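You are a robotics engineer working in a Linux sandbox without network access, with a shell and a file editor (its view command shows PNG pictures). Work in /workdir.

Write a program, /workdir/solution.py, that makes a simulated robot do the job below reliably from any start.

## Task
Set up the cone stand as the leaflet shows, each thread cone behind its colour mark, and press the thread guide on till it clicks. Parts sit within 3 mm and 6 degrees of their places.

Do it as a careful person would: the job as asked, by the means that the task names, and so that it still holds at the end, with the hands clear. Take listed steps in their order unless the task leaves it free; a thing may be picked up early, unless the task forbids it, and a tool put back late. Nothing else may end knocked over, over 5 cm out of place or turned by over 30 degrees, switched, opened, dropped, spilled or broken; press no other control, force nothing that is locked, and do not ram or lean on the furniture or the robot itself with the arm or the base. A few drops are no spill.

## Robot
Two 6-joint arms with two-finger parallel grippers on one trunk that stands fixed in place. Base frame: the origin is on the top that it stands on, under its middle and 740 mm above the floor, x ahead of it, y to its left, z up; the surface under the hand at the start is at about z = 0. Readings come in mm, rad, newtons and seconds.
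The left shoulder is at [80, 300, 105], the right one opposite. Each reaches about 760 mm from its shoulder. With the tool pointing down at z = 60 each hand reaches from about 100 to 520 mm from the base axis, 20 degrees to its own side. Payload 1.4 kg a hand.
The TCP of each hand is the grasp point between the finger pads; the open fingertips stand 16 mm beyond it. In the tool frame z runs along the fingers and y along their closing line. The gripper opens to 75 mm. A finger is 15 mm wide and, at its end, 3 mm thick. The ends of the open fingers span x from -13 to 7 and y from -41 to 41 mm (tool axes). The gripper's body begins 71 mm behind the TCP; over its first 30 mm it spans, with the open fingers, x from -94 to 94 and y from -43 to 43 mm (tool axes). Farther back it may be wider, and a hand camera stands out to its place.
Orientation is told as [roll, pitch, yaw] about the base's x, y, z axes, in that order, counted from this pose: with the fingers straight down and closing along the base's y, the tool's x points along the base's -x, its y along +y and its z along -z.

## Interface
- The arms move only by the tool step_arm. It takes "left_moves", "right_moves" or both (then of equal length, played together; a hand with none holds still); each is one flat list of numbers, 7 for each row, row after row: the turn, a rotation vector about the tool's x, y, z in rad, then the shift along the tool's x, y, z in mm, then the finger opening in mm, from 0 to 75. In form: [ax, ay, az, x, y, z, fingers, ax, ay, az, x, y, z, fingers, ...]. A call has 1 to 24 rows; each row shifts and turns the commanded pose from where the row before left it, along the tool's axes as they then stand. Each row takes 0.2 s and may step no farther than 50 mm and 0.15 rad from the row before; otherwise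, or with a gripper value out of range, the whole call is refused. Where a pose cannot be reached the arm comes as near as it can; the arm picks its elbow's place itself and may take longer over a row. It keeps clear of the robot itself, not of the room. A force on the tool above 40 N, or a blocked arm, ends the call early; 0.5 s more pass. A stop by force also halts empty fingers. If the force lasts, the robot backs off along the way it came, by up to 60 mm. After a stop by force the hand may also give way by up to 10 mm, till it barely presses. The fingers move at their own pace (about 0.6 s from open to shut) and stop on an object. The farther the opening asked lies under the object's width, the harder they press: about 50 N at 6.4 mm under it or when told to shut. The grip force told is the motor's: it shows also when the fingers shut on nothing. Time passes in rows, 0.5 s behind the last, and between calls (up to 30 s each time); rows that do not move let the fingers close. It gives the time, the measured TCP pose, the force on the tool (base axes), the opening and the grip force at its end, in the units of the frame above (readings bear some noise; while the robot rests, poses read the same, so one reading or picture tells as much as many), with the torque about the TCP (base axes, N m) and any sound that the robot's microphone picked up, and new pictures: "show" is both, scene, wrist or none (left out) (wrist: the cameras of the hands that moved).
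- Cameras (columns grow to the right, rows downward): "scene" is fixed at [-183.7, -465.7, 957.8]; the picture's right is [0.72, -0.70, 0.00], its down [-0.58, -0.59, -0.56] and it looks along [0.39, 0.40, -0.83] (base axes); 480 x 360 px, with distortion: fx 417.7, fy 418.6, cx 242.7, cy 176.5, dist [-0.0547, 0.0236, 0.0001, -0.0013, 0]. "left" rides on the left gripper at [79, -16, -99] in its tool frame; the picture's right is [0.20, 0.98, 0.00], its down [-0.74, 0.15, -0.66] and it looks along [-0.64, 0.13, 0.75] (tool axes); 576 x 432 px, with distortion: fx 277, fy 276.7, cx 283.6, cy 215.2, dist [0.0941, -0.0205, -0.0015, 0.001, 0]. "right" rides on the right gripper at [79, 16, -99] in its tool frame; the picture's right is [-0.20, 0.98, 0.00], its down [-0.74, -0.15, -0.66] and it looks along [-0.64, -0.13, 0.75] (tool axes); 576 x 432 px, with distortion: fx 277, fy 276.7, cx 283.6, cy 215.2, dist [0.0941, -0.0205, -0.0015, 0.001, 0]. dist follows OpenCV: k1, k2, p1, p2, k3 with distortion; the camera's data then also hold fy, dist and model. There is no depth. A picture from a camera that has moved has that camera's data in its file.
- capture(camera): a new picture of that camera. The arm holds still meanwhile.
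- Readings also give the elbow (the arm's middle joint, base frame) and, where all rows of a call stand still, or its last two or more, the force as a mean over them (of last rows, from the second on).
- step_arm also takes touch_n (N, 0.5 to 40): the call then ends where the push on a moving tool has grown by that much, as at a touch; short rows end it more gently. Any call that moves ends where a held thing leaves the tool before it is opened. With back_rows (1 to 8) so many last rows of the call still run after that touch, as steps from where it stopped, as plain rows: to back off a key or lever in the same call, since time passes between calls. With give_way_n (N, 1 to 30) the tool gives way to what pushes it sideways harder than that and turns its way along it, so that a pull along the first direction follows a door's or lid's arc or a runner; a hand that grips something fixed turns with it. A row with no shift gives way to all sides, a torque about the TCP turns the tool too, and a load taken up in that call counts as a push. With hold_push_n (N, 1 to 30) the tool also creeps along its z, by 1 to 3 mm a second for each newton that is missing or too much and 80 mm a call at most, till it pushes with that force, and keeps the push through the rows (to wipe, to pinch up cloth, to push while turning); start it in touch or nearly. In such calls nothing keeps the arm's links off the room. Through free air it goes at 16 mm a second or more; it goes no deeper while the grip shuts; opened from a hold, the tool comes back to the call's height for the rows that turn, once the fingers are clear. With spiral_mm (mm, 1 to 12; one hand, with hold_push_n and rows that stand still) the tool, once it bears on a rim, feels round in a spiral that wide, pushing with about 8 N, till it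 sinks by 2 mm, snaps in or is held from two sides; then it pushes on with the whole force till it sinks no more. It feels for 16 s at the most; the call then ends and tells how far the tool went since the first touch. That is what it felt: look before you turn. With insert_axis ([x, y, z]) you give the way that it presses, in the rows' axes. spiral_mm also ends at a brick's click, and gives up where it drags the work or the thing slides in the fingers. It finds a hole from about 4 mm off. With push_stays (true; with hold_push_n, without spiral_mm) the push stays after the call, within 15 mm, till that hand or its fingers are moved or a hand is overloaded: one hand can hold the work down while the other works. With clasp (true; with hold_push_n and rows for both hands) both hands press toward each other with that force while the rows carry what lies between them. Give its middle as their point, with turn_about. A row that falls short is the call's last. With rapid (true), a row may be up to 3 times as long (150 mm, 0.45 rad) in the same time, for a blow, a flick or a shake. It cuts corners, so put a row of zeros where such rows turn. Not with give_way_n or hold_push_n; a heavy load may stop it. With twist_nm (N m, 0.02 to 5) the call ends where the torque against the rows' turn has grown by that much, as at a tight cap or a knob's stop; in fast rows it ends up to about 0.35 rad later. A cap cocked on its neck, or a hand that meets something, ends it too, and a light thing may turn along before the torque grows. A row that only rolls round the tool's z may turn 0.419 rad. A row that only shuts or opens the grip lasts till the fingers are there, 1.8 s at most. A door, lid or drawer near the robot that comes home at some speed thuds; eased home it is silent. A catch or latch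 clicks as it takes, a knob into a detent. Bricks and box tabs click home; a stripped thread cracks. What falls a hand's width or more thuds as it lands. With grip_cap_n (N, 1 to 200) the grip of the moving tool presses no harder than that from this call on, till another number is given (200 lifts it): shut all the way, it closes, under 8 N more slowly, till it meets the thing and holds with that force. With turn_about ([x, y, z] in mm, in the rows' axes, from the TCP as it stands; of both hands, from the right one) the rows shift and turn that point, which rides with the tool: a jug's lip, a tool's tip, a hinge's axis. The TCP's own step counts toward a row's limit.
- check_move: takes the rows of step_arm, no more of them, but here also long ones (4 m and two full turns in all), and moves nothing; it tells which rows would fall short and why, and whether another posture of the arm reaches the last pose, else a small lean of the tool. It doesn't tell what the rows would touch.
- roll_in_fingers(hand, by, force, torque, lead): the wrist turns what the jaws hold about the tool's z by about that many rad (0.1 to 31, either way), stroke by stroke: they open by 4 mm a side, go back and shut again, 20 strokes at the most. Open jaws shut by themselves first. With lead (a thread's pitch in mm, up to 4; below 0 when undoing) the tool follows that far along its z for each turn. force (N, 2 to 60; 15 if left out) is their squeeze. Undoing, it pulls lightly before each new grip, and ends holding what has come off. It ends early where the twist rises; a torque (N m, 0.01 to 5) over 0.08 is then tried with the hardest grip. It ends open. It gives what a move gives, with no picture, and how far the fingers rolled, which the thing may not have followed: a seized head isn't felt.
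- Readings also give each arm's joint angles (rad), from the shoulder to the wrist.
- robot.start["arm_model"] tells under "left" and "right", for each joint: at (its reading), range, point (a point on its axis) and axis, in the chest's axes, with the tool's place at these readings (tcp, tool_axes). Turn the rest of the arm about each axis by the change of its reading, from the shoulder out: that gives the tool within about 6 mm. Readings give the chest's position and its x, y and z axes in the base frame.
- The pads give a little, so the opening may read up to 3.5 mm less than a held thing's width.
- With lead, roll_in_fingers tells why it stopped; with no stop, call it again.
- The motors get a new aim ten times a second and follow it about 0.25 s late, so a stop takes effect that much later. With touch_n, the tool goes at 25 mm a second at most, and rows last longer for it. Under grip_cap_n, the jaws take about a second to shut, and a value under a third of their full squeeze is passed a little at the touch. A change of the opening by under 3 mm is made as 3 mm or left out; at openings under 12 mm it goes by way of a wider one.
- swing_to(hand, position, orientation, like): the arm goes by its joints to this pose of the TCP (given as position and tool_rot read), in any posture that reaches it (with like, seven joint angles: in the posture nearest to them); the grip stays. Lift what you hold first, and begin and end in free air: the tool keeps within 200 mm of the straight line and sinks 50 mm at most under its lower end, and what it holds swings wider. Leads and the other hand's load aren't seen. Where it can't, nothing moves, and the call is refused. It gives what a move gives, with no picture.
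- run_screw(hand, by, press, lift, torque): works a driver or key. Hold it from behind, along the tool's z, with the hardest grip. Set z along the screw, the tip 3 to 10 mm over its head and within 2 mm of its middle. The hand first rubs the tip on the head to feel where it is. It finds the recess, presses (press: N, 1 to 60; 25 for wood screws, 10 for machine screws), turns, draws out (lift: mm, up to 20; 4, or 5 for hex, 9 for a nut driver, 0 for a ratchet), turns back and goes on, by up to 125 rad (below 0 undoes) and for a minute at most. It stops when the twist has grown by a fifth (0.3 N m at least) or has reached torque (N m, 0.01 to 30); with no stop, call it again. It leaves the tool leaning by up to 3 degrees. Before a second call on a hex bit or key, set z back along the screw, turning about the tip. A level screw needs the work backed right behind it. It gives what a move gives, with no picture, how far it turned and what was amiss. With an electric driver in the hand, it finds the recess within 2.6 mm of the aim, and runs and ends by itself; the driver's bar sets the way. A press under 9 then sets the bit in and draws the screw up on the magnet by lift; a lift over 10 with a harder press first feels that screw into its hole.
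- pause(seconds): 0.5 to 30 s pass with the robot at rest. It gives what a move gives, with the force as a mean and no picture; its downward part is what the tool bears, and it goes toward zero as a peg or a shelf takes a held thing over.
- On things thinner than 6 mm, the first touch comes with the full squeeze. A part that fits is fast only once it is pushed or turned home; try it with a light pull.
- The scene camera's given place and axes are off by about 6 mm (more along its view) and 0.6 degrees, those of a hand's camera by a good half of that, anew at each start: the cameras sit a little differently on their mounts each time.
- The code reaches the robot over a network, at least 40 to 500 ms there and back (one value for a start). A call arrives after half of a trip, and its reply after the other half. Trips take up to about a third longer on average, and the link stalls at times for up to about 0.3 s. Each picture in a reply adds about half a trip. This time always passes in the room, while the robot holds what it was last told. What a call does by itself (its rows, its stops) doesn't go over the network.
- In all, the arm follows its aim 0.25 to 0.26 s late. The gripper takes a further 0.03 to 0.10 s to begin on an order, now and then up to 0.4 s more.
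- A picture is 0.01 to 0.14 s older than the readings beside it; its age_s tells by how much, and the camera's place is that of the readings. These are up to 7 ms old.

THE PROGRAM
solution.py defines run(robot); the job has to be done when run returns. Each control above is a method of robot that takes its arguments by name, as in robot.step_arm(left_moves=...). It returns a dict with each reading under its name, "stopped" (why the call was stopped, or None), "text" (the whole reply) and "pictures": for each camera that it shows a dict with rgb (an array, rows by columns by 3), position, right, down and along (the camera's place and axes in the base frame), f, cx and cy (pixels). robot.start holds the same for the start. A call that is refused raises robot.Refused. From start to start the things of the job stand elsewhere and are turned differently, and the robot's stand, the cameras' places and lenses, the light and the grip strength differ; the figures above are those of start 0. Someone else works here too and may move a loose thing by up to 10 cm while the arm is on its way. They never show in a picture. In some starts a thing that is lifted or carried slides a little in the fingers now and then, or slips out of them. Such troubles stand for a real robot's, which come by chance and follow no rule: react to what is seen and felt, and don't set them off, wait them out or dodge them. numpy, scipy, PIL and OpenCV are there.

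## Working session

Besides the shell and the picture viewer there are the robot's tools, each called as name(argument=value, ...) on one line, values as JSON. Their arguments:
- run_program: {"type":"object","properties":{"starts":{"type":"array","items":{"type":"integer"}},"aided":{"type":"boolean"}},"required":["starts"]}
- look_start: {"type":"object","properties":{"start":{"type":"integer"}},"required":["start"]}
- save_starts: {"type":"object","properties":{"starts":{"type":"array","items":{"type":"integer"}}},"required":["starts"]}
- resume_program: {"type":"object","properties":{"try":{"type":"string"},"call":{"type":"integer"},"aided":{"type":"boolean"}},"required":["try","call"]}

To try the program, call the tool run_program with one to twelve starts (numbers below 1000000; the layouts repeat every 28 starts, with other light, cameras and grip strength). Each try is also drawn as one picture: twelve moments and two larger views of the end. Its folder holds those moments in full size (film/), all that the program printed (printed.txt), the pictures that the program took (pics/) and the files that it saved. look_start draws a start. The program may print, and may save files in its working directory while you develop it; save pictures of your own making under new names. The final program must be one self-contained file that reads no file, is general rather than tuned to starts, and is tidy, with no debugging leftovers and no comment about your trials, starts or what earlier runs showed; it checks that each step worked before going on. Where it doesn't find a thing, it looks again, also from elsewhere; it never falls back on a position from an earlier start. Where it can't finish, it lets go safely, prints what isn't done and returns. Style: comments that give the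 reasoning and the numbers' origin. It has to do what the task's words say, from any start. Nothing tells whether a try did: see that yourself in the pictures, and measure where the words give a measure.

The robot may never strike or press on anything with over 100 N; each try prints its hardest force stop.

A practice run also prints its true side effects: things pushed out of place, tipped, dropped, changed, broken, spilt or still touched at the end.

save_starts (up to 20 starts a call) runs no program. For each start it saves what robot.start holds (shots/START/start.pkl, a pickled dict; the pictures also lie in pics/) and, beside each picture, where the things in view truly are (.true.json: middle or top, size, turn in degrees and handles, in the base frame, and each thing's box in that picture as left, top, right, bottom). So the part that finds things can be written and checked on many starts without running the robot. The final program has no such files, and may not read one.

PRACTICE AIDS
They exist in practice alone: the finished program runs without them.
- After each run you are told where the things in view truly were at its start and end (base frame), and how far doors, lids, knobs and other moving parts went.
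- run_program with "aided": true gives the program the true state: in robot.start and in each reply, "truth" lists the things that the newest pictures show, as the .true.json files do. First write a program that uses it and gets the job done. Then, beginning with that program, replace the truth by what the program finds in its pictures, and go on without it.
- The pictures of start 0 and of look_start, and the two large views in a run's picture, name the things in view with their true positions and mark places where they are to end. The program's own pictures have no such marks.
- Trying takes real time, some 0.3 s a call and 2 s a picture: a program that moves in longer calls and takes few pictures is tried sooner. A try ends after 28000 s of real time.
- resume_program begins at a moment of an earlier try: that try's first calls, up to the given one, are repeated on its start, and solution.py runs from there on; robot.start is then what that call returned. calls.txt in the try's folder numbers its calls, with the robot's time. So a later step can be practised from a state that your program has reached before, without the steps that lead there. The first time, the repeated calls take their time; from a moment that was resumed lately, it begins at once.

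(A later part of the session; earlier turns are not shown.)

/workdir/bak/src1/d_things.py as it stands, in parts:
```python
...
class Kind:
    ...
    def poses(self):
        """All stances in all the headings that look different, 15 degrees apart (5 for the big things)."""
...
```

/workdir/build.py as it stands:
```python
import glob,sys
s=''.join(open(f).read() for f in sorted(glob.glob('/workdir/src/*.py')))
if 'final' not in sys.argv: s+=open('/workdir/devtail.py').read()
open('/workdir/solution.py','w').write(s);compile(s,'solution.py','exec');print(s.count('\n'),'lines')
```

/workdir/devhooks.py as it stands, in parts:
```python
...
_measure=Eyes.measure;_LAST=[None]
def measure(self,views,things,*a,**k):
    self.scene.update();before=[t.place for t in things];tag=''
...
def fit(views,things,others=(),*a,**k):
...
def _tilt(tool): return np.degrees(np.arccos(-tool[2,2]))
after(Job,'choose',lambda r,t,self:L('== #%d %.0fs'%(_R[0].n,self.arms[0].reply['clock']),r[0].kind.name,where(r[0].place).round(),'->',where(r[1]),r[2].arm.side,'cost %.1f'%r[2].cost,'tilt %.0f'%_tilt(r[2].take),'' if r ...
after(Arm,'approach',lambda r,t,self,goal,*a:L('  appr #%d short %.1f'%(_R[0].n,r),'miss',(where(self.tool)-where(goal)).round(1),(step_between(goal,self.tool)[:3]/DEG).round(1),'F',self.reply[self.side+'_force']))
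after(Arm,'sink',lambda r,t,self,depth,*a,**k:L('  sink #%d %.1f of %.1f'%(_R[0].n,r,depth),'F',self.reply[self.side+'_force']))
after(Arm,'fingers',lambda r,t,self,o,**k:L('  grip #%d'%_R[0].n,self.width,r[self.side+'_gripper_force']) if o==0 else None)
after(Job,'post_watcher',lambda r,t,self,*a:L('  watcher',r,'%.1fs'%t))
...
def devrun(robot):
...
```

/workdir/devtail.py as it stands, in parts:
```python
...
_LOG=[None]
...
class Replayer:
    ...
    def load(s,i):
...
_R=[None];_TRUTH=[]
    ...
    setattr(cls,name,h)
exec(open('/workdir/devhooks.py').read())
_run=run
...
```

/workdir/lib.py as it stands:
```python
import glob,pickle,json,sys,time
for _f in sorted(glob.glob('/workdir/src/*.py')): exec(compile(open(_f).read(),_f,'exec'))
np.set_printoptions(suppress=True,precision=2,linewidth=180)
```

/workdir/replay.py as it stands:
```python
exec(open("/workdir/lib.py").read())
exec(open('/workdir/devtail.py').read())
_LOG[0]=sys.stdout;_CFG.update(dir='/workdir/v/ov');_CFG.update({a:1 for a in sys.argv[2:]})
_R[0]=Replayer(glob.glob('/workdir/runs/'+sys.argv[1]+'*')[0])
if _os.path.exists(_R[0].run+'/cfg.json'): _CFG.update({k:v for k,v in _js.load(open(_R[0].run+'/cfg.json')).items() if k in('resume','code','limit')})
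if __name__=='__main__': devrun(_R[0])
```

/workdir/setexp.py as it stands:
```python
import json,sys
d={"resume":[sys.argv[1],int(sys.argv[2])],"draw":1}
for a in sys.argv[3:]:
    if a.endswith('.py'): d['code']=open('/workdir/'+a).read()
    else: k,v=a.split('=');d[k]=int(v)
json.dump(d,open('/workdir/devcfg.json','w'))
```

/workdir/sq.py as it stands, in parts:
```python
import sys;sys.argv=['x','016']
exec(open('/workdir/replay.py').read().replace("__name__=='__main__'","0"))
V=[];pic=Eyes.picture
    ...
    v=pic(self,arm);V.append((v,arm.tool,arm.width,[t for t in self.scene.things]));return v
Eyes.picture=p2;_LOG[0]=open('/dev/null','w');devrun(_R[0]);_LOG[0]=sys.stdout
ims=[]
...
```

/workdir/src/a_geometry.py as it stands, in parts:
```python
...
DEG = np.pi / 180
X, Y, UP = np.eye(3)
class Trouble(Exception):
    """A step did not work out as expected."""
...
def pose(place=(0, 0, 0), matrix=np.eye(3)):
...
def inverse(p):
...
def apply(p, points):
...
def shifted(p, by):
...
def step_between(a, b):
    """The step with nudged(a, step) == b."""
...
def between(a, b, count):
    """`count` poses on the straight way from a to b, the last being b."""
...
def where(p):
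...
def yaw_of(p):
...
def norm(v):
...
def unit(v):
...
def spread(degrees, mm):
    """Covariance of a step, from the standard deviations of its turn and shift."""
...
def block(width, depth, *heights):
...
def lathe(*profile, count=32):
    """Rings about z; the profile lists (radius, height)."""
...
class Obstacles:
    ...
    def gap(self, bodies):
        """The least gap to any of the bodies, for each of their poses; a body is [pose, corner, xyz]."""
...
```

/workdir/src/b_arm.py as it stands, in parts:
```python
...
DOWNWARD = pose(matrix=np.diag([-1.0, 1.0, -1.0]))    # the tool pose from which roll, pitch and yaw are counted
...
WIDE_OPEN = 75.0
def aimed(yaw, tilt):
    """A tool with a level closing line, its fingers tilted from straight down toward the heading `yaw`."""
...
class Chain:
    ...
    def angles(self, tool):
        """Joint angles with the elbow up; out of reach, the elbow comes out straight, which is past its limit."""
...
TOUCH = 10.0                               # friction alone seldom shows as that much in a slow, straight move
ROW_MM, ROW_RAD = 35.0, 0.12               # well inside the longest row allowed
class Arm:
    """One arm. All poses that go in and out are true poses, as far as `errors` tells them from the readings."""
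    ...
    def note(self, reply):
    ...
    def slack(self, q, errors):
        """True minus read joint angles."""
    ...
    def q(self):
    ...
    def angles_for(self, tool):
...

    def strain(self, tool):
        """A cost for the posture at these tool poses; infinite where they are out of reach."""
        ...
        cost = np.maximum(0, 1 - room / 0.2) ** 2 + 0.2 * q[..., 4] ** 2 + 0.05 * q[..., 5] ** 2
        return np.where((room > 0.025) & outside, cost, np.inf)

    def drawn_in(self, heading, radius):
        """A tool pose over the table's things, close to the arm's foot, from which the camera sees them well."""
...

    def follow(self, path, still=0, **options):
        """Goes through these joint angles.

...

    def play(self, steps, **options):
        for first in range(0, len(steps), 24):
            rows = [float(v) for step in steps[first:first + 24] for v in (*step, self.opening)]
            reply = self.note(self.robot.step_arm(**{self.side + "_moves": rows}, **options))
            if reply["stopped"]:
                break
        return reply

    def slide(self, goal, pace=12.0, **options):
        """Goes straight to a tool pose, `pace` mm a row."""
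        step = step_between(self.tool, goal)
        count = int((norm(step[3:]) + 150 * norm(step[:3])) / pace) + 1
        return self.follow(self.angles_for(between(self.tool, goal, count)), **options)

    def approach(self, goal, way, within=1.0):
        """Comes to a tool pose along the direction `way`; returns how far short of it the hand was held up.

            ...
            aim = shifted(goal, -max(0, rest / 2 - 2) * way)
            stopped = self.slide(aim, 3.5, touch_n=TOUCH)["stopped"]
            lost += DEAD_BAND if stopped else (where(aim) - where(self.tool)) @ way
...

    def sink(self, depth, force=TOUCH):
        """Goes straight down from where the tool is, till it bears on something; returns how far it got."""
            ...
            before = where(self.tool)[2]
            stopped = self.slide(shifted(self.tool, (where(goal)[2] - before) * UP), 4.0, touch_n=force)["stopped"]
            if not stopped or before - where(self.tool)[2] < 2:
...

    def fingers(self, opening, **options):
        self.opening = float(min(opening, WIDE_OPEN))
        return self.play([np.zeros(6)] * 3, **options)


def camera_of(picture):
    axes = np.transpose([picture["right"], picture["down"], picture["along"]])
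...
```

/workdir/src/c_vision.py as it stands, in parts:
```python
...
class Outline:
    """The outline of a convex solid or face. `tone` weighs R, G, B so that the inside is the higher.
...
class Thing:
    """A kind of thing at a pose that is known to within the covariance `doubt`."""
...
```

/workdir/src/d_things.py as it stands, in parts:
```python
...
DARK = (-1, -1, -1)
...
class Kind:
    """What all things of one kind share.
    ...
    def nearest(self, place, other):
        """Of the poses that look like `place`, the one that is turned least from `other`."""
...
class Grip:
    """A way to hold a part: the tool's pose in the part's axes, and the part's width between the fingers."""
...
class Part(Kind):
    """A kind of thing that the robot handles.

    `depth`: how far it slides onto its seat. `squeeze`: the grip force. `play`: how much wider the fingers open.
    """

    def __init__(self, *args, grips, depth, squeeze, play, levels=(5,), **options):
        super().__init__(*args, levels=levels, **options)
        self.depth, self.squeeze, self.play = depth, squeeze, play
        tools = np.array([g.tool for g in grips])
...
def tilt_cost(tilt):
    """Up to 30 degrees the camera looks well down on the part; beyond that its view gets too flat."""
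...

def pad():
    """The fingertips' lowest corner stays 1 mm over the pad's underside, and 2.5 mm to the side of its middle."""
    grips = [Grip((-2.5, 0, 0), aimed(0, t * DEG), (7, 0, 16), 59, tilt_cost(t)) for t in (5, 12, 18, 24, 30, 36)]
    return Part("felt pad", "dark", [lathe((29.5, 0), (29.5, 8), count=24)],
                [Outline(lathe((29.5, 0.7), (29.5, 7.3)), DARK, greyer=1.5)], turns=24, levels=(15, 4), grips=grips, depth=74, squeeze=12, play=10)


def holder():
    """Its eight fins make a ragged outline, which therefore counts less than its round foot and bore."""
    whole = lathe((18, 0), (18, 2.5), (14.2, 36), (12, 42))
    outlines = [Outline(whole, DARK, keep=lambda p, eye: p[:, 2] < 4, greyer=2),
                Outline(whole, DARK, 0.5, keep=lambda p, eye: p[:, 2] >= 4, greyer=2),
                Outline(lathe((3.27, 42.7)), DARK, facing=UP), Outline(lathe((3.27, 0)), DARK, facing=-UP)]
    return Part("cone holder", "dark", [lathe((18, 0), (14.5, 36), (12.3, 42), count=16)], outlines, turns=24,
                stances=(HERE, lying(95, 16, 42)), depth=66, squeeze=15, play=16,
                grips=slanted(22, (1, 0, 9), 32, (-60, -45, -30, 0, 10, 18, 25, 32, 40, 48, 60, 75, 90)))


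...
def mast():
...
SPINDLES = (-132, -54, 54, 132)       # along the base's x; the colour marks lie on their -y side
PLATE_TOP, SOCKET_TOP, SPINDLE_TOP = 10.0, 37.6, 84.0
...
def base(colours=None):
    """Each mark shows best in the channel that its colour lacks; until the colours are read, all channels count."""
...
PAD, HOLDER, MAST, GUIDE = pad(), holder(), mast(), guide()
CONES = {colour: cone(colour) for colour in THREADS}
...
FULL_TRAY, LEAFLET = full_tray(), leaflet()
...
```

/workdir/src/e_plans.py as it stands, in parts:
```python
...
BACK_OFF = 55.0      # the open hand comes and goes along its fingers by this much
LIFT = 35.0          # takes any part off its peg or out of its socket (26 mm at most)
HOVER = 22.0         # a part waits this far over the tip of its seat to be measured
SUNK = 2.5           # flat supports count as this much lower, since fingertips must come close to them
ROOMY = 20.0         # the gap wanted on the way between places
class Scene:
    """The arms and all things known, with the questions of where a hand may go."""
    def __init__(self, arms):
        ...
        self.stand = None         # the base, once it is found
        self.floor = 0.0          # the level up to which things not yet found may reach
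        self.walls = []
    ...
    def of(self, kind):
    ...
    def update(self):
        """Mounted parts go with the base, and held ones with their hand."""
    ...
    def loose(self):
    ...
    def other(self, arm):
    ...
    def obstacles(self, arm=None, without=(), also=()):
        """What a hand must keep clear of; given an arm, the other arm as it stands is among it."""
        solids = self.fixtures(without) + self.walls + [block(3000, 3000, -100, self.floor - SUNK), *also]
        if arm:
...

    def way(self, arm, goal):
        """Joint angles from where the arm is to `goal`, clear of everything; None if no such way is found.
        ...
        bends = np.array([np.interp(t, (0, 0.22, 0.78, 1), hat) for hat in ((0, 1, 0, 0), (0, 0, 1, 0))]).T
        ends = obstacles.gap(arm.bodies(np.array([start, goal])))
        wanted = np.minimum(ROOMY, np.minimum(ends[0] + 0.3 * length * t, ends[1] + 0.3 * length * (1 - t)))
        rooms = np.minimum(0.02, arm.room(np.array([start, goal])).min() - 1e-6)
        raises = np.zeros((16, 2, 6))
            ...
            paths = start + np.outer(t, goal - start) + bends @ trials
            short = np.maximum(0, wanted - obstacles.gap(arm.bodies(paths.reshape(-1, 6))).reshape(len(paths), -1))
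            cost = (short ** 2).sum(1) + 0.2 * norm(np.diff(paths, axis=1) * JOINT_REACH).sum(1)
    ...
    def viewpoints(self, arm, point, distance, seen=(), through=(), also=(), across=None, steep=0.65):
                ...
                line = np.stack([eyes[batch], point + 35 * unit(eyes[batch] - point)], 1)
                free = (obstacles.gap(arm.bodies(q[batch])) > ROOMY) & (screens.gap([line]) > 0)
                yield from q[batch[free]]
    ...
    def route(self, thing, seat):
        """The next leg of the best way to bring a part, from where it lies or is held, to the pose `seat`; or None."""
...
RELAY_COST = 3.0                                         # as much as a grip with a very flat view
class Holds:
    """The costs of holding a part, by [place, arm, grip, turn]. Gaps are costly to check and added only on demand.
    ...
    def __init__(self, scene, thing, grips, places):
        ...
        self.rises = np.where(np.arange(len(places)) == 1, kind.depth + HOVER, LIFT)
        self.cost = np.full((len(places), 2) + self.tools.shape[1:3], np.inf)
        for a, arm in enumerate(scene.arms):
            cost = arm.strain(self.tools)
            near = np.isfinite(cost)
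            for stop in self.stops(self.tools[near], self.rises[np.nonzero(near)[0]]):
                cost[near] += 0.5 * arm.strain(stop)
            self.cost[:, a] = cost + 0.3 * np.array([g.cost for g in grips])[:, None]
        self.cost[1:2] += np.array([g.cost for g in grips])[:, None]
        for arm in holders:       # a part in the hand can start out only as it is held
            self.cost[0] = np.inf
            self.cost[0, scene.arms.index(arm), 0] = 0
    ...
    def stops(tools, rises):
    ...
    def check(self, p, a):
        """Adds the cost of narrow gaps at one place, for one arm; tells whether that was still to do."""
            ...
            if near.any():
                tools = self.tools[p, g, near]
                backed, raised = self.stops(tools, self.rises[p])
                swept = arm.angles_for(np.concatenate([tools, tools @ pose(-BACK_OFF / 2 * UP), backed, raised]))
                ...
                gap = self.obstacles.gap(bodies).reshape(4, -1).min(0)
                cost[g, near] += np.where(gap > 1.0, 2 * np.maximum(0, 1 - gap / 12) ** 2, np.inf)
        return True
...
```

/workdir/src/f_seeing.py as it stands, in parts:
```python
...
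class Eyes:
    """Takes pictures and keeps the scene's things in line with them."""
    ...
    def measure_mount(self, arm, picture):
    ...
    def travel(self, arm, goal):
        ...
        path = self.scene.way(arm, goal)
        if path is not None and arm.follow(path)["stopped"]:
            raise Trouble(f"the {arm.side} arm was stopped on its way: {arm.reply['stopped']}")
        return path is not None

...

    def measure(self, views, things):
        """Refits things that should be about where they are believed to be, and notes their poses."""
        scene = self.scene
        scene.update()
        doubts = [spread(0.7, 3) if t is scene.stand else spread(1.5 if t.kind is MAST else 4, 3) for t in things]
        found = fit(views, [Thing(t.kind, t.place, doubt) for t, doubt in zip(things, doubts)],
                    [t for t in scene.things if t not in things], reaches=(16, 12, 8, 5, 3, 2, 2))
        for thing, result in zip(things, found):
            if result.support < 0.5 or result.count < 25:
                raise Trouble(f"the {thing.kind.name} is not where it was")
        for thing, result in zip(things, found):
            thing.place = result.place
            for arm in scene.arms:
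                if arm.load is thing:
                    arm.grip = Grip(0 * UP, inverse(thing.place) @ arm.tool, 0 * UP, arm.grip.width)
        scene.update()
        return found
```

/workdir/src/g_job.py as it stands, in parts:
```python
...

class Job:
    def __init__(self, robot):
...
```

View /workdir/v/a.png

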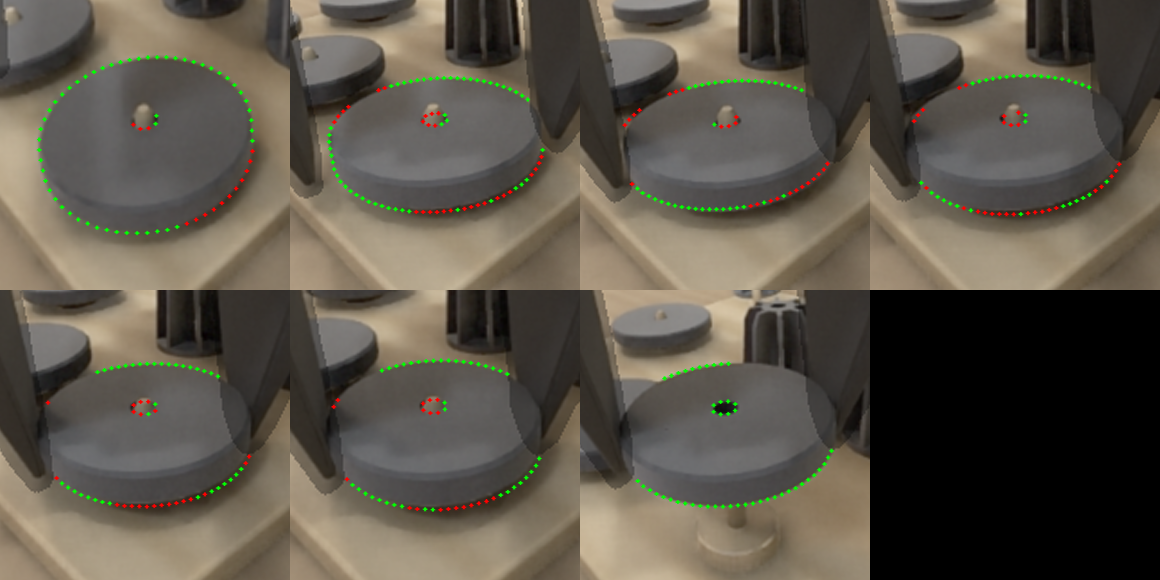

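```bash
cd /workdir; cp -r src bak/src2; python3 - <<'E'
def sub(p,*pairs):
    s=open(p).read()
    for a,b in zip(pairs[::2],pairs[1::2]):
        assert s.count(a)==1,(p,a,s.count(a))
        s=s.replace(a,b)
    open(p,'w').write(s)
open('/workdir/sub.py','w').write('''def sub(p,*pairs):
    p='/workdir/'+p;s=open(p).read()
    for a,b in zip(pairs[::2],pairs[1::2]):
        assert s.count(a)==1,(p,a,s.count(a))
        s=s.replace(a,b)
    open(p,'w').write(s)
def cut(p,a,b,new):
    p='/workdir/'+p;s=open(p).read();i=s.index(a);j=s.index(b,i+1) if b else len(s)
    open(p,'w').write(s[:i]+new+s[j:])
''')
E
python3 - <<'E'
import sys;sys.path.insert(0,'/workdir')
from sub import *
cut('src/b_arm.py','    def play(self','    def slide(self','''    def play(self, steps, **options):
        """Sends the steps as rows. Only a touch that was asked for may end them early."""
        for first in range(0, len(steps), 24):
            rows = [float(v) for step in steps[first:first + 24] for v in (*step, self.opening)]
            reply = self.note(self.robot.step_arm(**{self.side + "_moves": rows}, **options))
            if reply["stopped"]:
                if not options or "left the tool" in reply["stopped"]:
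                    raise Trouble(f"the {self.side} arm {reply['stopped']}")
                break
        return reply

''')
cut('src/b_arm.py','    def fingers(self','def camera_of','''    def fingers(self, opening, **options):
        self.opening = float(min(opening, WIDE_OPEN))
        self.note(self.robot.step_arm(**{self.side + "_moves": ([0.0] * 6 + [self.opening]) * 3}, **options))


''')
sub('src/d_things.py','''    `depth`: how far it slides onto its seat. `squeeze`: the grip force. `play`: how much wider the fingers open.
''','''    `depth`: how far it slides onto its seat. `squeeze`: the grip force. `play`: how much wider the fingers open.
    `shut` is the opening asked for in a grip, and `held` the part's shape then.
''','self.depth, self.squeeze, self.play = depth, squeeze, play','self.depth, self.squeeze, self.play, self.shut, self.held = depth, squeeze, play, 0, self')
cut('src/d_things.py','def pad():','def holder','''def pad():
    """The fingertips' lowest corner is level with the pad's underside, and 2.5 mm to the side of its middle.

    Felt gives way in the grip and turns oval; 8 mm of that make some 3 N, which is ample for a few grams.
    """
    grips = [Grip((-2.5, 0, 0), aimed(0, t * DEG), (7, 0, 16), 59, tilt_cost(t)) for t in (5, 12, 18, 24, 30, 36)]
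    solid, rim = lathe((29.5, 0), (29.5, 8), count=24), lathe((29.5, 0.7), (29.5, 7.3))
    part = Part("felt pad", "dark", [solid], [Outline(rim, DARK, greyer=1.5)], turns=24, levels=(15, 4), grips=grips,
                depth=74, squeeze=12, play=10)
    part.shut = 51
    oval = (1, part.shut / 59, 1)
    part.held = Kind(part.name, "dark", [solid * oval], turns=24,
                     outlines=[Outline(rim * oval, DARK, greyer=1.5), Outline(lathe((3.5, 8)) * oval, DARK, 2, facing=UP)])
    return part


''')
sub('src/e_plans.py','''self.floor = 0.0          # the level up to which things not yet found may reach''','''self.floor = 0.0          # the level up to which things may reach that are not known, or have been moved''',
'block(3000, 3000, -100, self.floor - SUNK)','block(3000, 3000, -100, -SUNK)',
'''    def way(self, arm, goal):''','''    def gaps(self, arm, q, obstacles):
        """For each posture, the gap to the obstacles and the height over what may stand unknown on the table."""
        bodies = arm.bodies(q)
        return np.stack([obstacles.gap(bodies), np.concatenate(bodies, 1)[..., 2].min(1) - self.floor], -1)

    def way(self, arm, goal):''',
'''        ends = obstacles.gap(arm.bodies(np.array([start, goal])))
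        wanted = np.minimum(ROOMY, np.minimum(ends[0] + 0.3 * length * t, ends[1] + 0.3 * length * (1 - t)))
''','''        ends, ramp = self.gaps(arm, np.array([start, goal]), obstacles), 0.3 * length * t[:, None]
        wanted = np.minimum(ROOMY, np.minimum(ends[0] + ramp, ends[1] + ramp[::-1])).ravel()
''','wanted - obstacles.gap(arm.bodies(paths.reshape(-1, 6))).reshape','wanted - self.gaps(arm, paths.reshape(-1, 6), obstacles).reshape',
'(obstacles.gap(arm.bodies(q[batch])) > ROOMY)','(self.gaps(arm, q[batch], obstacles).min(1) > ROOMY)')
sub('src/f_seeing.py','''        if path is not None and arm.follow(path)["stopped"]:
            raise Trouble(f"the {arm.side} arm was stopped on its way: {arm.reply['stopped']}")
''','''        if path is not None:
            arm.follow(path)
''')
cut('src/f_seeing.py','    def measure(self',None,'''    def measure(self, views, things):
        """Refits things that should be about where they are believed to be, and notes their poses."""
        scene = self.scene
        scene.update()
        guesses = [Thing(t.kind if t in scene.loose() else t.kind.held, t.place,
                         spread(0.7 if t is scene.stand or t.seat is not None else 1.5 if t.kind is MAST else 4, 3))
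                   for t in things]
        found = fit(views, guesses, [t for t in scene.things if t not in things], reaches=(16, 12, 8, 5, 3, 2, 2))
        for result in found:
            if result.support < 0.5 or result.count < 25:
                raise Trouble(f"the {result.kind.name} is not where it was")
        for thing, result in zip(things, found):
            thing.place = result.place
            if thing.seat is not None:
                thing.seat = inverse(scene.stand.place) @ thing.place
            for arm in scene.arms:
                if arm.load is thing:
                    arm.grip = Grip(0 * UP, inverse(thing.place) @ arm.tool, 0 * UP, arm.grip.width)
        scene.update()
''')
cut('src/g_job.py','class Job',None,'''class Seat(namedtuple("Seat", "kind host offset")):
    """Where a kind of part belongs on its host, which is the base or the mast."""

    @property
    def place(self):
        return self.host.place @ self.offset


class Job:
    def __init__(self, robot):
        self.arms = [Arm(robot, side) for side in ("left", "right")]
        self.scene = Scene(self.arms)
        self.eyes = Eyes(robot, self.scene)
        self.colours = None
        for arm in self.arms:
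            self.eyes.measure_mount(arm, robot.start["pictures"][arm.side])

    def prepare(self):
        for arm in self.arms:      # straight up from between whatever is near, then back toward the shoulder
            arm.slide(shifted(aimed(yaw_of(arm.tool @ DOWNWARD), 15 * DEG), where(arm.tool) + 60 * UP))
            arm.slide(arm.drawn_in(arm.q[0], 170), 25)
        views = self.eyes.survey()
        self.colours = self.eyes.read_marks(views)
        self.scene.stand.kind = base(self.colours)
        self.stock(views[3:])

    def stock(self, views):
        missing = self.eyes.take_stock(views)
        self.scene.floor = 30.0
        if LEAFLET not in missing:
            del self.scene.walls[1:]

    def steps(self):
        """The seats of each of the leaflet's steps."""
        stand, on_pad = self.scene.stand, PLATE_TOP + 8
        yield [Seat(PAD, stand, pose((u, 0, PLATE_TOP))) for u in SPINDLES]
        yield [Seat(HOLDER, stand, pose((u, 0, on_pad))) for u in SPINDLES]
        yield [Seat(CONES[colour], stand, pose((u, 0, on_pad))) for colour, u in zip(self.colours, SPINDLES)]
        yield [Seat(MAST, stand, pose(PLATE_TOP * UP))]
        yield [Seat(GUIDE, self.scene.of(MAST)[0], pose((196 - GUIDE.depth) * UP))]

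    def open_seats(self):
        """The empty seats of the first step that is not done."""
        self.scene.update()
        for step in self.steps():
            empty = [seat for seat in step if not any(t.seat is not None and norm(where(t.place) - where(seat.place)) < 30
                                                      for t in self.scene.of(seat.kind))]
            if empty:
                return empty
        return []

    def choose(self):
        """A part and a seat for it, with the first leg of its route.

        Far seats come first, so that no hand has to reach over mounted parts; near parts, for the same reason.
        """
        scene, best = self.scene, None
        pairs = [(thing, seat) for seat in self.open_seats() for thing in scene.of(seat.kind) if thing.seat is None]
        pairs = [pair for pair in pairs if pair[0] not in scene.loose()] or pairs
        if not pairs:
            raise Trouble(f"the {self.open_seats()[0].kind.name} is not to be seen")
        stock = np.mean([where(thing.place) for thing, _ in pairs], 0)
        pairs.sort(key=lambda pair: (-norm(where(pair[1].place) - stock), where(pair[0].place)[0]))
        for thing, seat in pairs:
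            leg = scene.route(thing, seat.place)
            if leg and (best is None or leg.cost < best[2].cost):
                best = thing, seat, leg
            if best and (best[2].last or best[2].cost < 2 * RELAY_COST):
                break
        if not best:
            raise Trouble(f"no way to bring the {pairs[0][0].kind.name} to its place")
        return best

    def advance(self):
        """Picks up a part unless one is held, and brings it to its seat or to a place on the way there."""
        thing, seat, leg = self.choose()
        if not leg.arm.load:
            self.pick(leg.arm, thing, leg.grip, leg.take)
            leg = self.scene.route(thing, seat.place)
            if not leg:
                raise Trouble(f"the {thing.kind.name} sits askew in the hand")
        if leg.last:
            self.put_on(leg.arm, seat, leg.give)
        else:
            self.set_down(leg.arm, leg.give)

    def go(self, arm, tool):
        self.eyes.park(self.scene.other(arm))
        if not self.eyes.travel(arm, arm.angles_for(tool)):
            raise Trouble(f"no clear way for the {arm.side} hand")

    def look(self, arms, *things):
        self.eyes.measure([self.eyes.picture(arm) for arm in arms], things)

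    def pick(self, arm, thing, grip, tool):
        kind = thing.kind
        arm.fingers(grip.width + kind.play)
        self.go(arm, tool @ pose(-BACK_OFF * UP))
        for _ in range(3):       # seen from here, the part's pose bears the same error as the hand's
            self.look([arm], thing)
            thing.place = kind.nearest(thing.place, tool @ inverse(grip.tool))
            tool = thing.place @ grip.tool
            if norm(where(tool @ pose(-BACK_OFF * UP)) - where(arm.tool)) < 7:
                break
            arm.slide(tool @ pose(-BACK_OFF * UP))
        if arm.approach(tool, tool[:3, 2], 1.5) > 4:
            raise Trouble(f"the fingers met something before the {kind.name}")
        arm.fingers(kind.shut, grip_cap_n=kind.squeeze)
        if not (kind.shut or grip.width) - 6 < arm.width < grip.width + 3:
            raise Trouble(f"the fingers did not shut on the {kind.name}")
        arm.load, arm.grip = thing, Grip(0 * UP, inverse(thing.place) @ arm.tool, 0 * UP, grip.width)
        arm.slide(shifted(arm.tool, LIFT * UP), 5)
        self.look([arm], thing)

    @staticmethod
    def over(arm, seat, height):
        """The tool pose that holds the arm's load this high over its seat."""
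        return seat.kind.nearest(seat.place @ pose(height * UP), arm.tool @ inverse(arm.grip.tool)) @ arm.grip.tool

    def post_watcher(self, arm, seat):
        """Brings the other hand's camera to see the seat from the side, out of the carrying hand's way."""
        scene, kind = self.scene, seat.kind
        tip = apply(seat.place, (kind.depth + HOVER / 2) * UP)
        seated = self.over(arm, seat, 0)
        way = arm.angles_for(np.array([self.over(arm, seat, kind.depth / 2), seated, seated @ pose(-BACK_OFF * UP)]))
        swept = [solid for body in arm.bodies(way, loaded=False) for solid in body]
        across = unit((tip - where(arm.camera)) * (1, 1, 0))
        return self.eyes.go_to_see(scene.other(arm), tip, 150, also=swept, across=across, steep=0.45)

    def put_on(self, arm, seat, tool):
        scene, thing = self.scene, arm.load
        kind, depth = thing.kind, thing.kind.depth
        self.go(arm, shifted(tool, (depth + HOVER) * UP))
        cameras = [arm]
        for attempt in range(4):
            if len(cameras) == 1 and (attempt or WATCH or not kind.round) and self.post_watcher(arm, seat):
                cameras.append(scene.other(arm))
            for _ in range(3):
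                self.look(cameras, seat.host, thing)
                miss = step_between(arm.tool, self.over(arm, seat, depth + HOVER))
                if norm(miss[3:]) < 7 and norm(miss[:3]) < 2 * DEG:
                    break
                arm.slide(self.over(arm, seat, depth + HOVER), 4)
            arm.approach(self.over(arm, seat, depth + 4), -UP, 0.6)
            if arm.sink(22) > 14:
                break
            arm.slide(self.over(arm, seat, depth + HOVER))
        else:
            raise Trouble(f"the {kind.name} does not go on")
        arm.sink((where(arm.tool) - where(self.over(arm, seat, -3)))[2])
        self.release(arm)
        thing.place = kind.nearest(seat.place, thing.place)
        self.look(cameras, seat.host, thing)
        thing.seat = inverse(scene.stand.place) @ seat.place
        scene.update()

    def set_down(self, arm, tool):
        thing, place = arm.load, tool @ inverse(arm.grip.tool)
        self.go(arm, shifted(tool, LIFT * UP))
        self.look([arm], thing)
        tool = thing.kind.nearest(place, thing.place) @ arm.grip.tool
        arm.approach(shifted(tool, 10 * UP), -UP, 3.0)
        arm.sink((where(arm.tool) - where(tool))[2] + 6)
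        self.release(arm)
        self.look([arm], thing)

    def release(self, arm):
        self.scene.update()
        opening = arm.grip.width + arm.load.kind.play
        arm.load = None
        arm.fingers(opening)
        arm.slide(arm.tool @ pose(-BACK_OFF * UP), 8)

    def work(self):
        while self.open_seats():
            self.advance()


WATCH = True


def run(robot):
    job = Job(robot)
    job.prepare()
    job.work()
''')
sub('devhooks.py',"where(r[1]),r[2].arm.side","where(r[1].offset),r[2].arm.side","r[self.side+'_gripper_force']) if o==0 else None","self.reply[self.side+'_gripper_force']) if k else None")
E
python3 build.py; python3 setexp.py 012_start3 67 limit=6
```

```text
1680 lines
```

resume_program(try="012_start3", call=67)

```text
start 3: the program ran to its end; ended at 263 s after 14 calls; force stops 0; side effects: cone pad is still touched; picture: runs/017_start3/film.png
truly, at the start (base frame, mm): cone stand base middle [285.0, -120.0, 42.0], turned -85.0 degrees; flat mast middle [412.0, 147.0, 106.0], turned -90.0 degrees; felt pad middle [261.0, 300.0, 19.0], turned -90.0 degrees; cone holder middle [334.0, 201.0, 29.0], turned 92.0 degrees; yellow thread cone middle [431.0, -419.0, 61.0], turned -102.0 degrees; felt pad middle [261.0, 224.0, 19.0], turned -90.0 degrees; cone holder middle [336.0, 148.0, 29.0], turned -90.0 degrees; green thread cone middle [316.0, -492.0, 61.0], turned -102.0 degrees; felt pad middle [260.0, 148.0, 19.0], turned -90.0 degrees; cone holder middle [441.0, 328.0, 29.0], turned 139.0 degrees; red thread cone middle [410.0, -512.0, 61.0], turned -102.0 degrees; felt pad middle [337.0, 300.0, 19.0], turned -90.0 degrees; cone holder middle [436.0, 187.0, 29.0], turned 169.0 degrees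; blue thread cone middle [337.0, -398.0, 61.0], turned -102.0 degrees; thread guide middle [410.0, -69.0, 22.0], turned -88.0 degrees; thread cone board middle [373.0, -455.0, 12.0], turned -102.0 degrees
truly, at the end (base frame, mm): cone stand base middle [285.0, -120.0, 42.0], turned -85.0 degrees; flat mast middle [413.0, 147.0, 106.0], turned -90.0 degrees; felt pad middle [261.0, 300.0, 19.0], turned -90.0 degrees; cone holder middle [334.0, 201.0, 29.0], turned 92.0 degrees; yellow thread cone middle [431.0, -419.0, 61.0], turned -102.0 degrees; felt pad middle [261.0, 224.0, 19.0], turned -90.0 degrees; cone holder middle [337.0, 148.0, 29.0], turned -90.0 degrees; green thread cone middle [316.0, -492.0, 61.0], turned -102.0 degrees; felt pad middle [260.0, 147.0, 49.0], turned -91.0 degrees; cone holder middle [441.0, 328.0, 29.0], turned 139.0 degrees; red thread cone middle [410.0, -512.0, 61.0], turned -102.0 degrees; felt pad middle [337.0, 300.0, 19.0], turned -90.0 degrees; cone holder middle [436.0, 187.0, 29.0], turned 169.0 degrees; blue thread cone middle [337.0, -398.0, 61.0], turned -102.0 degrees; thread guide middle [410.0, -69.0, 22.0], turned -88.0 degrees; pad and holder board middle [337.0, 224.0, 17.0], turned -90.0 degrees
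 {thing.kind.name} sits askew in the hand")
<run_path>.Trouble: the felt pad sits askew in the hand
```

```bash
cd /workdir; cat runs/017*/dev.log | cut -c1-220 | grep -v '^    '
```

```text
== #67 228s felt pad [251. 146.  13.] -> [132.   0.  10.] right cost 1.5 tilt 24  0.0s
  see #74 v1 pad d[-0.1  0.2 -0.2] 0.6deg s0.81 n50 at [251.3 145.8  12.9] 
  appr #78 short 0.0 miss [-0.  -0.8 -1.1] [ 0.2  0.3 -0.1] F [-0.4, -1.5, -0.7]
  #79 r 3r [258.8 160.2  42.1] F [-0.4, 0.3, -0.2] w 50.8 3.1 {'grip_cap_n': 12} stopped in row 3 (right hand): the held thing left the tool; the commanded pose is now the measured one
  grip #79 50.8 3.1
  see #81 v1 pad d[ 0.5 -0.2  2.4] 2.2deg s0.98 n49 at [251.9 144.1  44.9] 
Traceback (most recent call last):
  File "solution.py", line 1668, in run
  File "<string>", line 63, in devrun
  File "solution.py", line 1580, in work
  File "<string>", line 55, in advance
  File "solution.py", line 1485, in advance
<run_path>.Trouble: the felt pad sits askew in the hand

real 34 s cpu 4 s calls 81
```

```bash
cd /workdir; cat > dbg.py <<'E'
# usage: exec(open('dbg.py').read()); job=replay('017')
import sys
def replay(run,*flags,quiet=True):
    sys.argv=['x',run,*flags]
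    exec(open('/workdir/replay.py').read().replace("__name__=='__main__'","0"),globals())
    J=[];init=Job.__init__
    def i2(self,r): init(self,r);J.append(self)
    Job.__init__=i2
    if quiet: _LOG[0]=open('/dev/null','w')
    if 'hook' in globals(): hook()
    try: devrun(_R[0])
    except (Exception,SystemExit) as e: print('ended:',repr(e))
    _LOG[0]=sys.stdout
    return J[0]
E
cat > t.py <<'E'
exec(open('dbg.py').read());job=replay('017')
arm=job.arms[1];t=arm.load;seat=max(job.open_seats(),key=lambda s:where(s.offset)[0])
h=Holds(job.scene,t,t.kind.grips,np.array([t.place,seat.place]))
print(h.cost[1,1,0]);h.check(1,1);print(h.cost[1,1,0]);print(step_between(arm.grip.tool,t.kind.grips[3].tool))
print(apply(arm.grip.tool,np.array([7,0,16.])))
E
python3 t.py
```

```text
ended: Trouble('the felt pad sits askew in the hand')
[0.5 0.3 0.2 0.1 0.1 0.  0.  0.  0.  0.1 0.2 0.2 0.3 0.8 inf inf inf inf inf inf inf inf inf inf]
[inf inf inf inf inf inf inf inf inf inf inf inf inf inf inf inf inf inf inf inf inf inf inf inf]
[ 0.   0.  -0.  -1.5  0.3 -3.5]
[-2.4  0.6 -3.8]
```

```bash
cd /workdir; python3 - <<'E'
from sub import *
sub('src/d_things.py','Grip((-2.5, 0, 0), aimed','Grip((-2.5, 0, 2), aimed',"lowest corner is level with the pad's underside","lowest corner stays 2 mm over the pad's underside")
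sub('src/b_arm.py','def strain(self, tool):','def strain(self, tool, margin=0.025):','(room > 0.025) & outside','(room > margin) & outside')
sub('src/e_plans.py','''        self.cost = np.full((len(places), 2) + self.tools.shape[1:3], np.inf)
        for a, arm in enumerate(scene.arms):
            cost = arm.strain(self.tools)
            near = np.isfinite(cost)
            for stop in self.stops(self.tools[near], self.rises[np.nonzero(near)[0]]):
                cost[near] += 0.5 * arm.strain(stop)
''','''        self.cost = np.full((len(places), 2) + self.tools.shape[1:3], np.inf)
        # A grip never comes out quite as planned, so plans keep a reserve that the grip in hand may use up.
        self.planned = np.arange(len(grips)) >= len(holders)
        for a, arm in enumerate(scene.arms):
            margins = np.zeros(self.tools.shape[:3]) + np.where(self.planned, 0.07, 0.015)[:, None]
            cost = arm.strain(self.tools, margins)
            near = np.isfinite(cost)
            for stop in self.stops(self.tools[near], self.rises[np.nonzero(near)[0]]):
                cost[near] += 0.5 * arm.strain(stop, margins[near])
''','''                tools = self.tools[p, g, near]
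''','''                tools = shifted(self.tools[p, g, near], (0 if self.planned[g] else 6) * UP)
''','np.where(gap > 1.0, 2','np.where(gap > (1 if self.planned[g] else -2), 2')
E
python3 build.py
```

```text
1683 lines
```

resume_program(try="012_start3", call=67)

```text
start 3: the program ran to its end; ended at 261 s after 13 calls; force stops 0; side effects: cone pad is still touched; picture: runs/018_start3/film.png
truly, at the start (base frame, mm): cone stand base middle [285.0, -120.0, 42.0], turned -85.0 degrees; flat mast middle [412.0, 147.0, 106.0], turned -90.0 degrees; felt pad middle [261.0, 300.0, 19.0], turned -90.0 degrees; cone holder middle [334.0, 201.0, 29.0], turned 92.0 degrees; yellow thread cone middle [431.0, -419.0, 61.0], turned -102.0 degrees; felt pad middle [261.0, 224.0, 19.0], turned -90.0 degrees; cone holder middle [336.0, 148.0, 29.0], turned -90.0 degrees; green thread cone middle [316.0, -492.0, 61.0], turned -102.0 degrees; felt pad middle [260.0, 148.0, 19.0], turned -90.0 degrees; cone holder middle [441.0, 328.0, 29.0], turned 139.0 degrees; red thread cone middle [410.0, -512.0, 61.0], turned -102.0 degrees; felt pad middle [337.0, 300.0, 19.0], turned -90.0 degrees; cone holder middle [436.0, 187.0, 29.0], turned 169.0 degrees; blue thread cone middle [337.0, -398.0, 61.0], turned -102.0 degrees; thread guide middle [410.0, -69.0, 22.0], turned -88.0 degrees; thread cone board middle [373.0, -455.0, 12.0], turned -102.0 degrees
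truly, at the end (base frame, mm): cone stand base middle [285.0, -120.0, 42.0], turned -85.0 degrees; flat mast middle [412.0, 147.0, 106.0], turned -90.0 degrees; felt pad middle [261.0, 300.0, 19.0], turned -90.0 degrees; cone holder middle [334.0, 201.0, 29.0], turned 92.0 degrees; yellow thread cone middle [431.0, -419.0, 61.0], turned -102.0 degrees; felt pad middle [261.0, 224.0, 19.0], turned -90.0 degrees; cone holder middle [336.0, 148.0, 29.0], turned -90.0 degrees; green thread cone middle [316.0, -492.0, 61.0], turned -102.0 degrees; felt pad middle [260.0, 148.0, 19.0], turned -91.0 degrees; cone holder middle [441.0, 328.0, 29.0], turned 139.0 degrees; red thread cone middle [410.0, -512.0, 61.0], turned -102.0 degrees; felt pad middle [337.0, 300.0, 19.0], turned -90.0 degrees; cone holder middle [436.0, 187.0, 29.0], turned 169.0 degrees; blue thread cone middle [337.0, -398.0, 61.0], turned -102.0 degrees; thread guide middle [410.0, -69.0, 22.0], turned -88.0 degrees; pad and holder board middle [337.0, 224.0, 17.0], turned -90.0 degrees
ped in row 1 (right hand): the held thing left the tool; the commanded pose is now the measured one
```

```bash
cd /workdir; cat runs/018*/dev.log | cut -c1-220 | grep -v '^    '
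```

```text
== #67 228s felt pad [251. 146.  13.] -> [132.   0.  10.] right cost 0.8 tilt 24  0.0s
  see #74 v1 pad d[-0.3  0.3 -0.3] 0.4deg s0.82 n51 at [251.2 145.9  12.8] 
  appr #78 short 0.0 miss [-0.3 -0.   0.1] [ 0.   0.2 -0.3] F [-1.5, -2.6, -0.2]
  grip #79 51.0 3.1
  #80 r 7r [259.3 160.4  46.8] F [-0.8, -0.3, -2.7] w 51.0 2.9  stopped in row 1 (right hand): the held thing left the tool; the commanded pose is now the measured one
Traceback (most recent call last):
  File "solution.py", line 1671, in run
  File "<string>", line 63, in devrun
  File "solution.py", line 1583, in work
  File "<string>", line 55, in advance
  File "solution.py", line 1485, in advance
  File "solution.py", line 1519, in pick
  File "solution.py", line 368, in slide
  File "solution.py", line 351, in follow
  File "solution.py", line 360, in play
<run_path>.Trouble: the right arm stopped in row 1 (right hand): the held thing left the tool; the commanded pose is now the measured one

real 33 s cpu 1 s calls 80
```

```bash
cd /workdir; python3 - <<'E'
from sub import *
cut('src/b_arm.py','    def follow(self','    def slide(self','''    def steps_along(self, path):
        """Rows through these joint angles.

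        They are steps from the present reading. So whatever the soft joints lag behind their command is kept, and
        each move makes up for what the one before fell short.
        """
        read = path - self.slack(path - self.errors[:6], self.errors)
        poses = np.concatenate([self.reading[None], self.chain.tool(read)])
        steps = []
        for a, b in zip(poses, poses[1:]):
            step = step_between(a, b)
            part = np.concatenate([a[None], between(a, b, int(max(norm(step[:3]) / ROW_RAD, norm(step[3:]) / ROW_MM)) + 1)])
            steps += list(step_between(part[:-1], part[1:]))
        return steps

    def play(self, steps, **options):
        """Sends steps as rows; returns why they were stopped, if they were."""
        for first in range(0, len(steps), 24):
            rows = [float(v) for step in steps[first:first + 24] for v in (*step, self.opening)]
            if self.note(self.robot.step_arm(**{self.side + "_moves": rows}, **options))["stopped"]:
                break
        return self.reply["stopped"]

    def follow(self, path, **options):
        """Goes through these joint angles; tells whether a touch that was asked for ended that early."""
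        for _ in range(5):
            width = self.width
            stopped = self.play(self.steps_along(path), **options)
            if not stopped or (options and "left the tool" not in stopped):
                return bool(stopped)
            # Felt that gives way is at times taken for lost. Then the fingers still press, and haven't moved.
            if "left the tool" not in stopped or self.reply[self.side + "_gripper_force"] < 1 or self.width < width - 1.5:
                break
            path = path[norm(path - self.q).argmin():]
        raise Trouble(f"the {self.side} arm {stopped}")

''')
sub('src/b_arm.py','''touch_n=TOUCH)["stopped"]''','touch_n=TOUCH)','''touch_n=force)["stopped"]''','touch_n=force)',
'''        self.note(self.robot.step_arm(**{self.side + "_moves": ([0.0] * 6 + [self.opening]) * 3}, **options))''','''        self.play([np.zeros(6)] * 3, **options)''')
E
python3 build.py
```

```text
1693 lines
```

resume_program(try="012_start3", call=67)

```text
start 3: the program ran to its end; ended at 671 s after 181 calls; force stops 0; side effects: none; picture: runs/019_start3/film.png
truly, at the start (base frame, mm): cone stand base middle [285.0, -120.0, 42.0], turned -85.0 degrees; flat mast middle [412.0, 147.0, 106.0], turned -90.0 degrees; felt pad middle [261.0, 300.0, 19.0], turned -90.0 degrees; cone holder middle [334.0, 201.0, 29.0], turned 92.0 degrees; yellow thread cone middle [431.0, -419.0, 61.0], turned -102.0 degrees; felt pad middle [261.0, 224.0, 19.0], turned -90.0 degrees; cone holder middle [336.0, 148.0, 29.0], turned -90.0 degrees; green thread cone middle [316.0, -492.0, 61.0], turned -102.0 degrees; felt pad middle [260.0, 148.0, 19.0], turned -90.0 degrees; cone holder middle [441.0, 328.0, 29.0], turned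 139.0 degrees; red thread cone middle [410.0, -512.0, 61.0], turned -102.0 degrees; felt pad middle [337.0, 300.0, 19.0], turned -90.0 degrees; cone holder middle [436.0, 187.0, 29.0], turned 169.0 degrees; blue thread cone middle [337.0, -398.0, 61.0], turned -102.0 degrees; thread guide middle [410.0, -69.0, 22.0], turned -88.0 degrees; thread cone board middle [373.0, -455.0, 12.0], turned -102.0 degrees
truly, at the end (base frame, mm): cone stand base middle [285.0, -120.0, 42.0], turned -85.0 degrees; flat mast middle [412.0, 148.0, 106.0], turned -90.0 degrees; felt pad middle [281.0, -66.0, 16.0], turned 169.0 degrees; cone holder middle [298.0, -251.0, 41.0], turned 5.0 degrees; yellow thread cone middle [431.0, -419.0, 61.0], turned -102.0 degrees; felt pad middle [290.0, -174.0, 16.0], turned -86.0 degrees; cone holder middle [290.0, -173.0, 41.0], turned -131.0 degrees; green thread cone middle [316.0, -492.0, 61.0], turned -102.0 degrees; felt pad middle [297.0, -251.0, 16.0], turned -130.0 degrees; cone holder middle [440.0, 328.0, 29.0], turned 139.0 degrees; red thread cone middle [410.0, -512.0, 61.0], turned -102.0 degrees; felt pad middle [274.0, 12.0, 16.0], turned -134.0 degrees; cone holder middle [435.0, 187.0, 29.0], turned 169.0 degrees; blue thread cone middle [337.0, -398.0, 61.0], turned -102.0 degrees; thread guide middle [410.0, -69.0, 22.0], turned -88.0 degrees; guide rest middle [415.0, -90.0, 14.0], turned -70.0 degrees
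he {result.kind.name} is not where it was")
<run_path>.Trouble: the cone holder is not where it was
```

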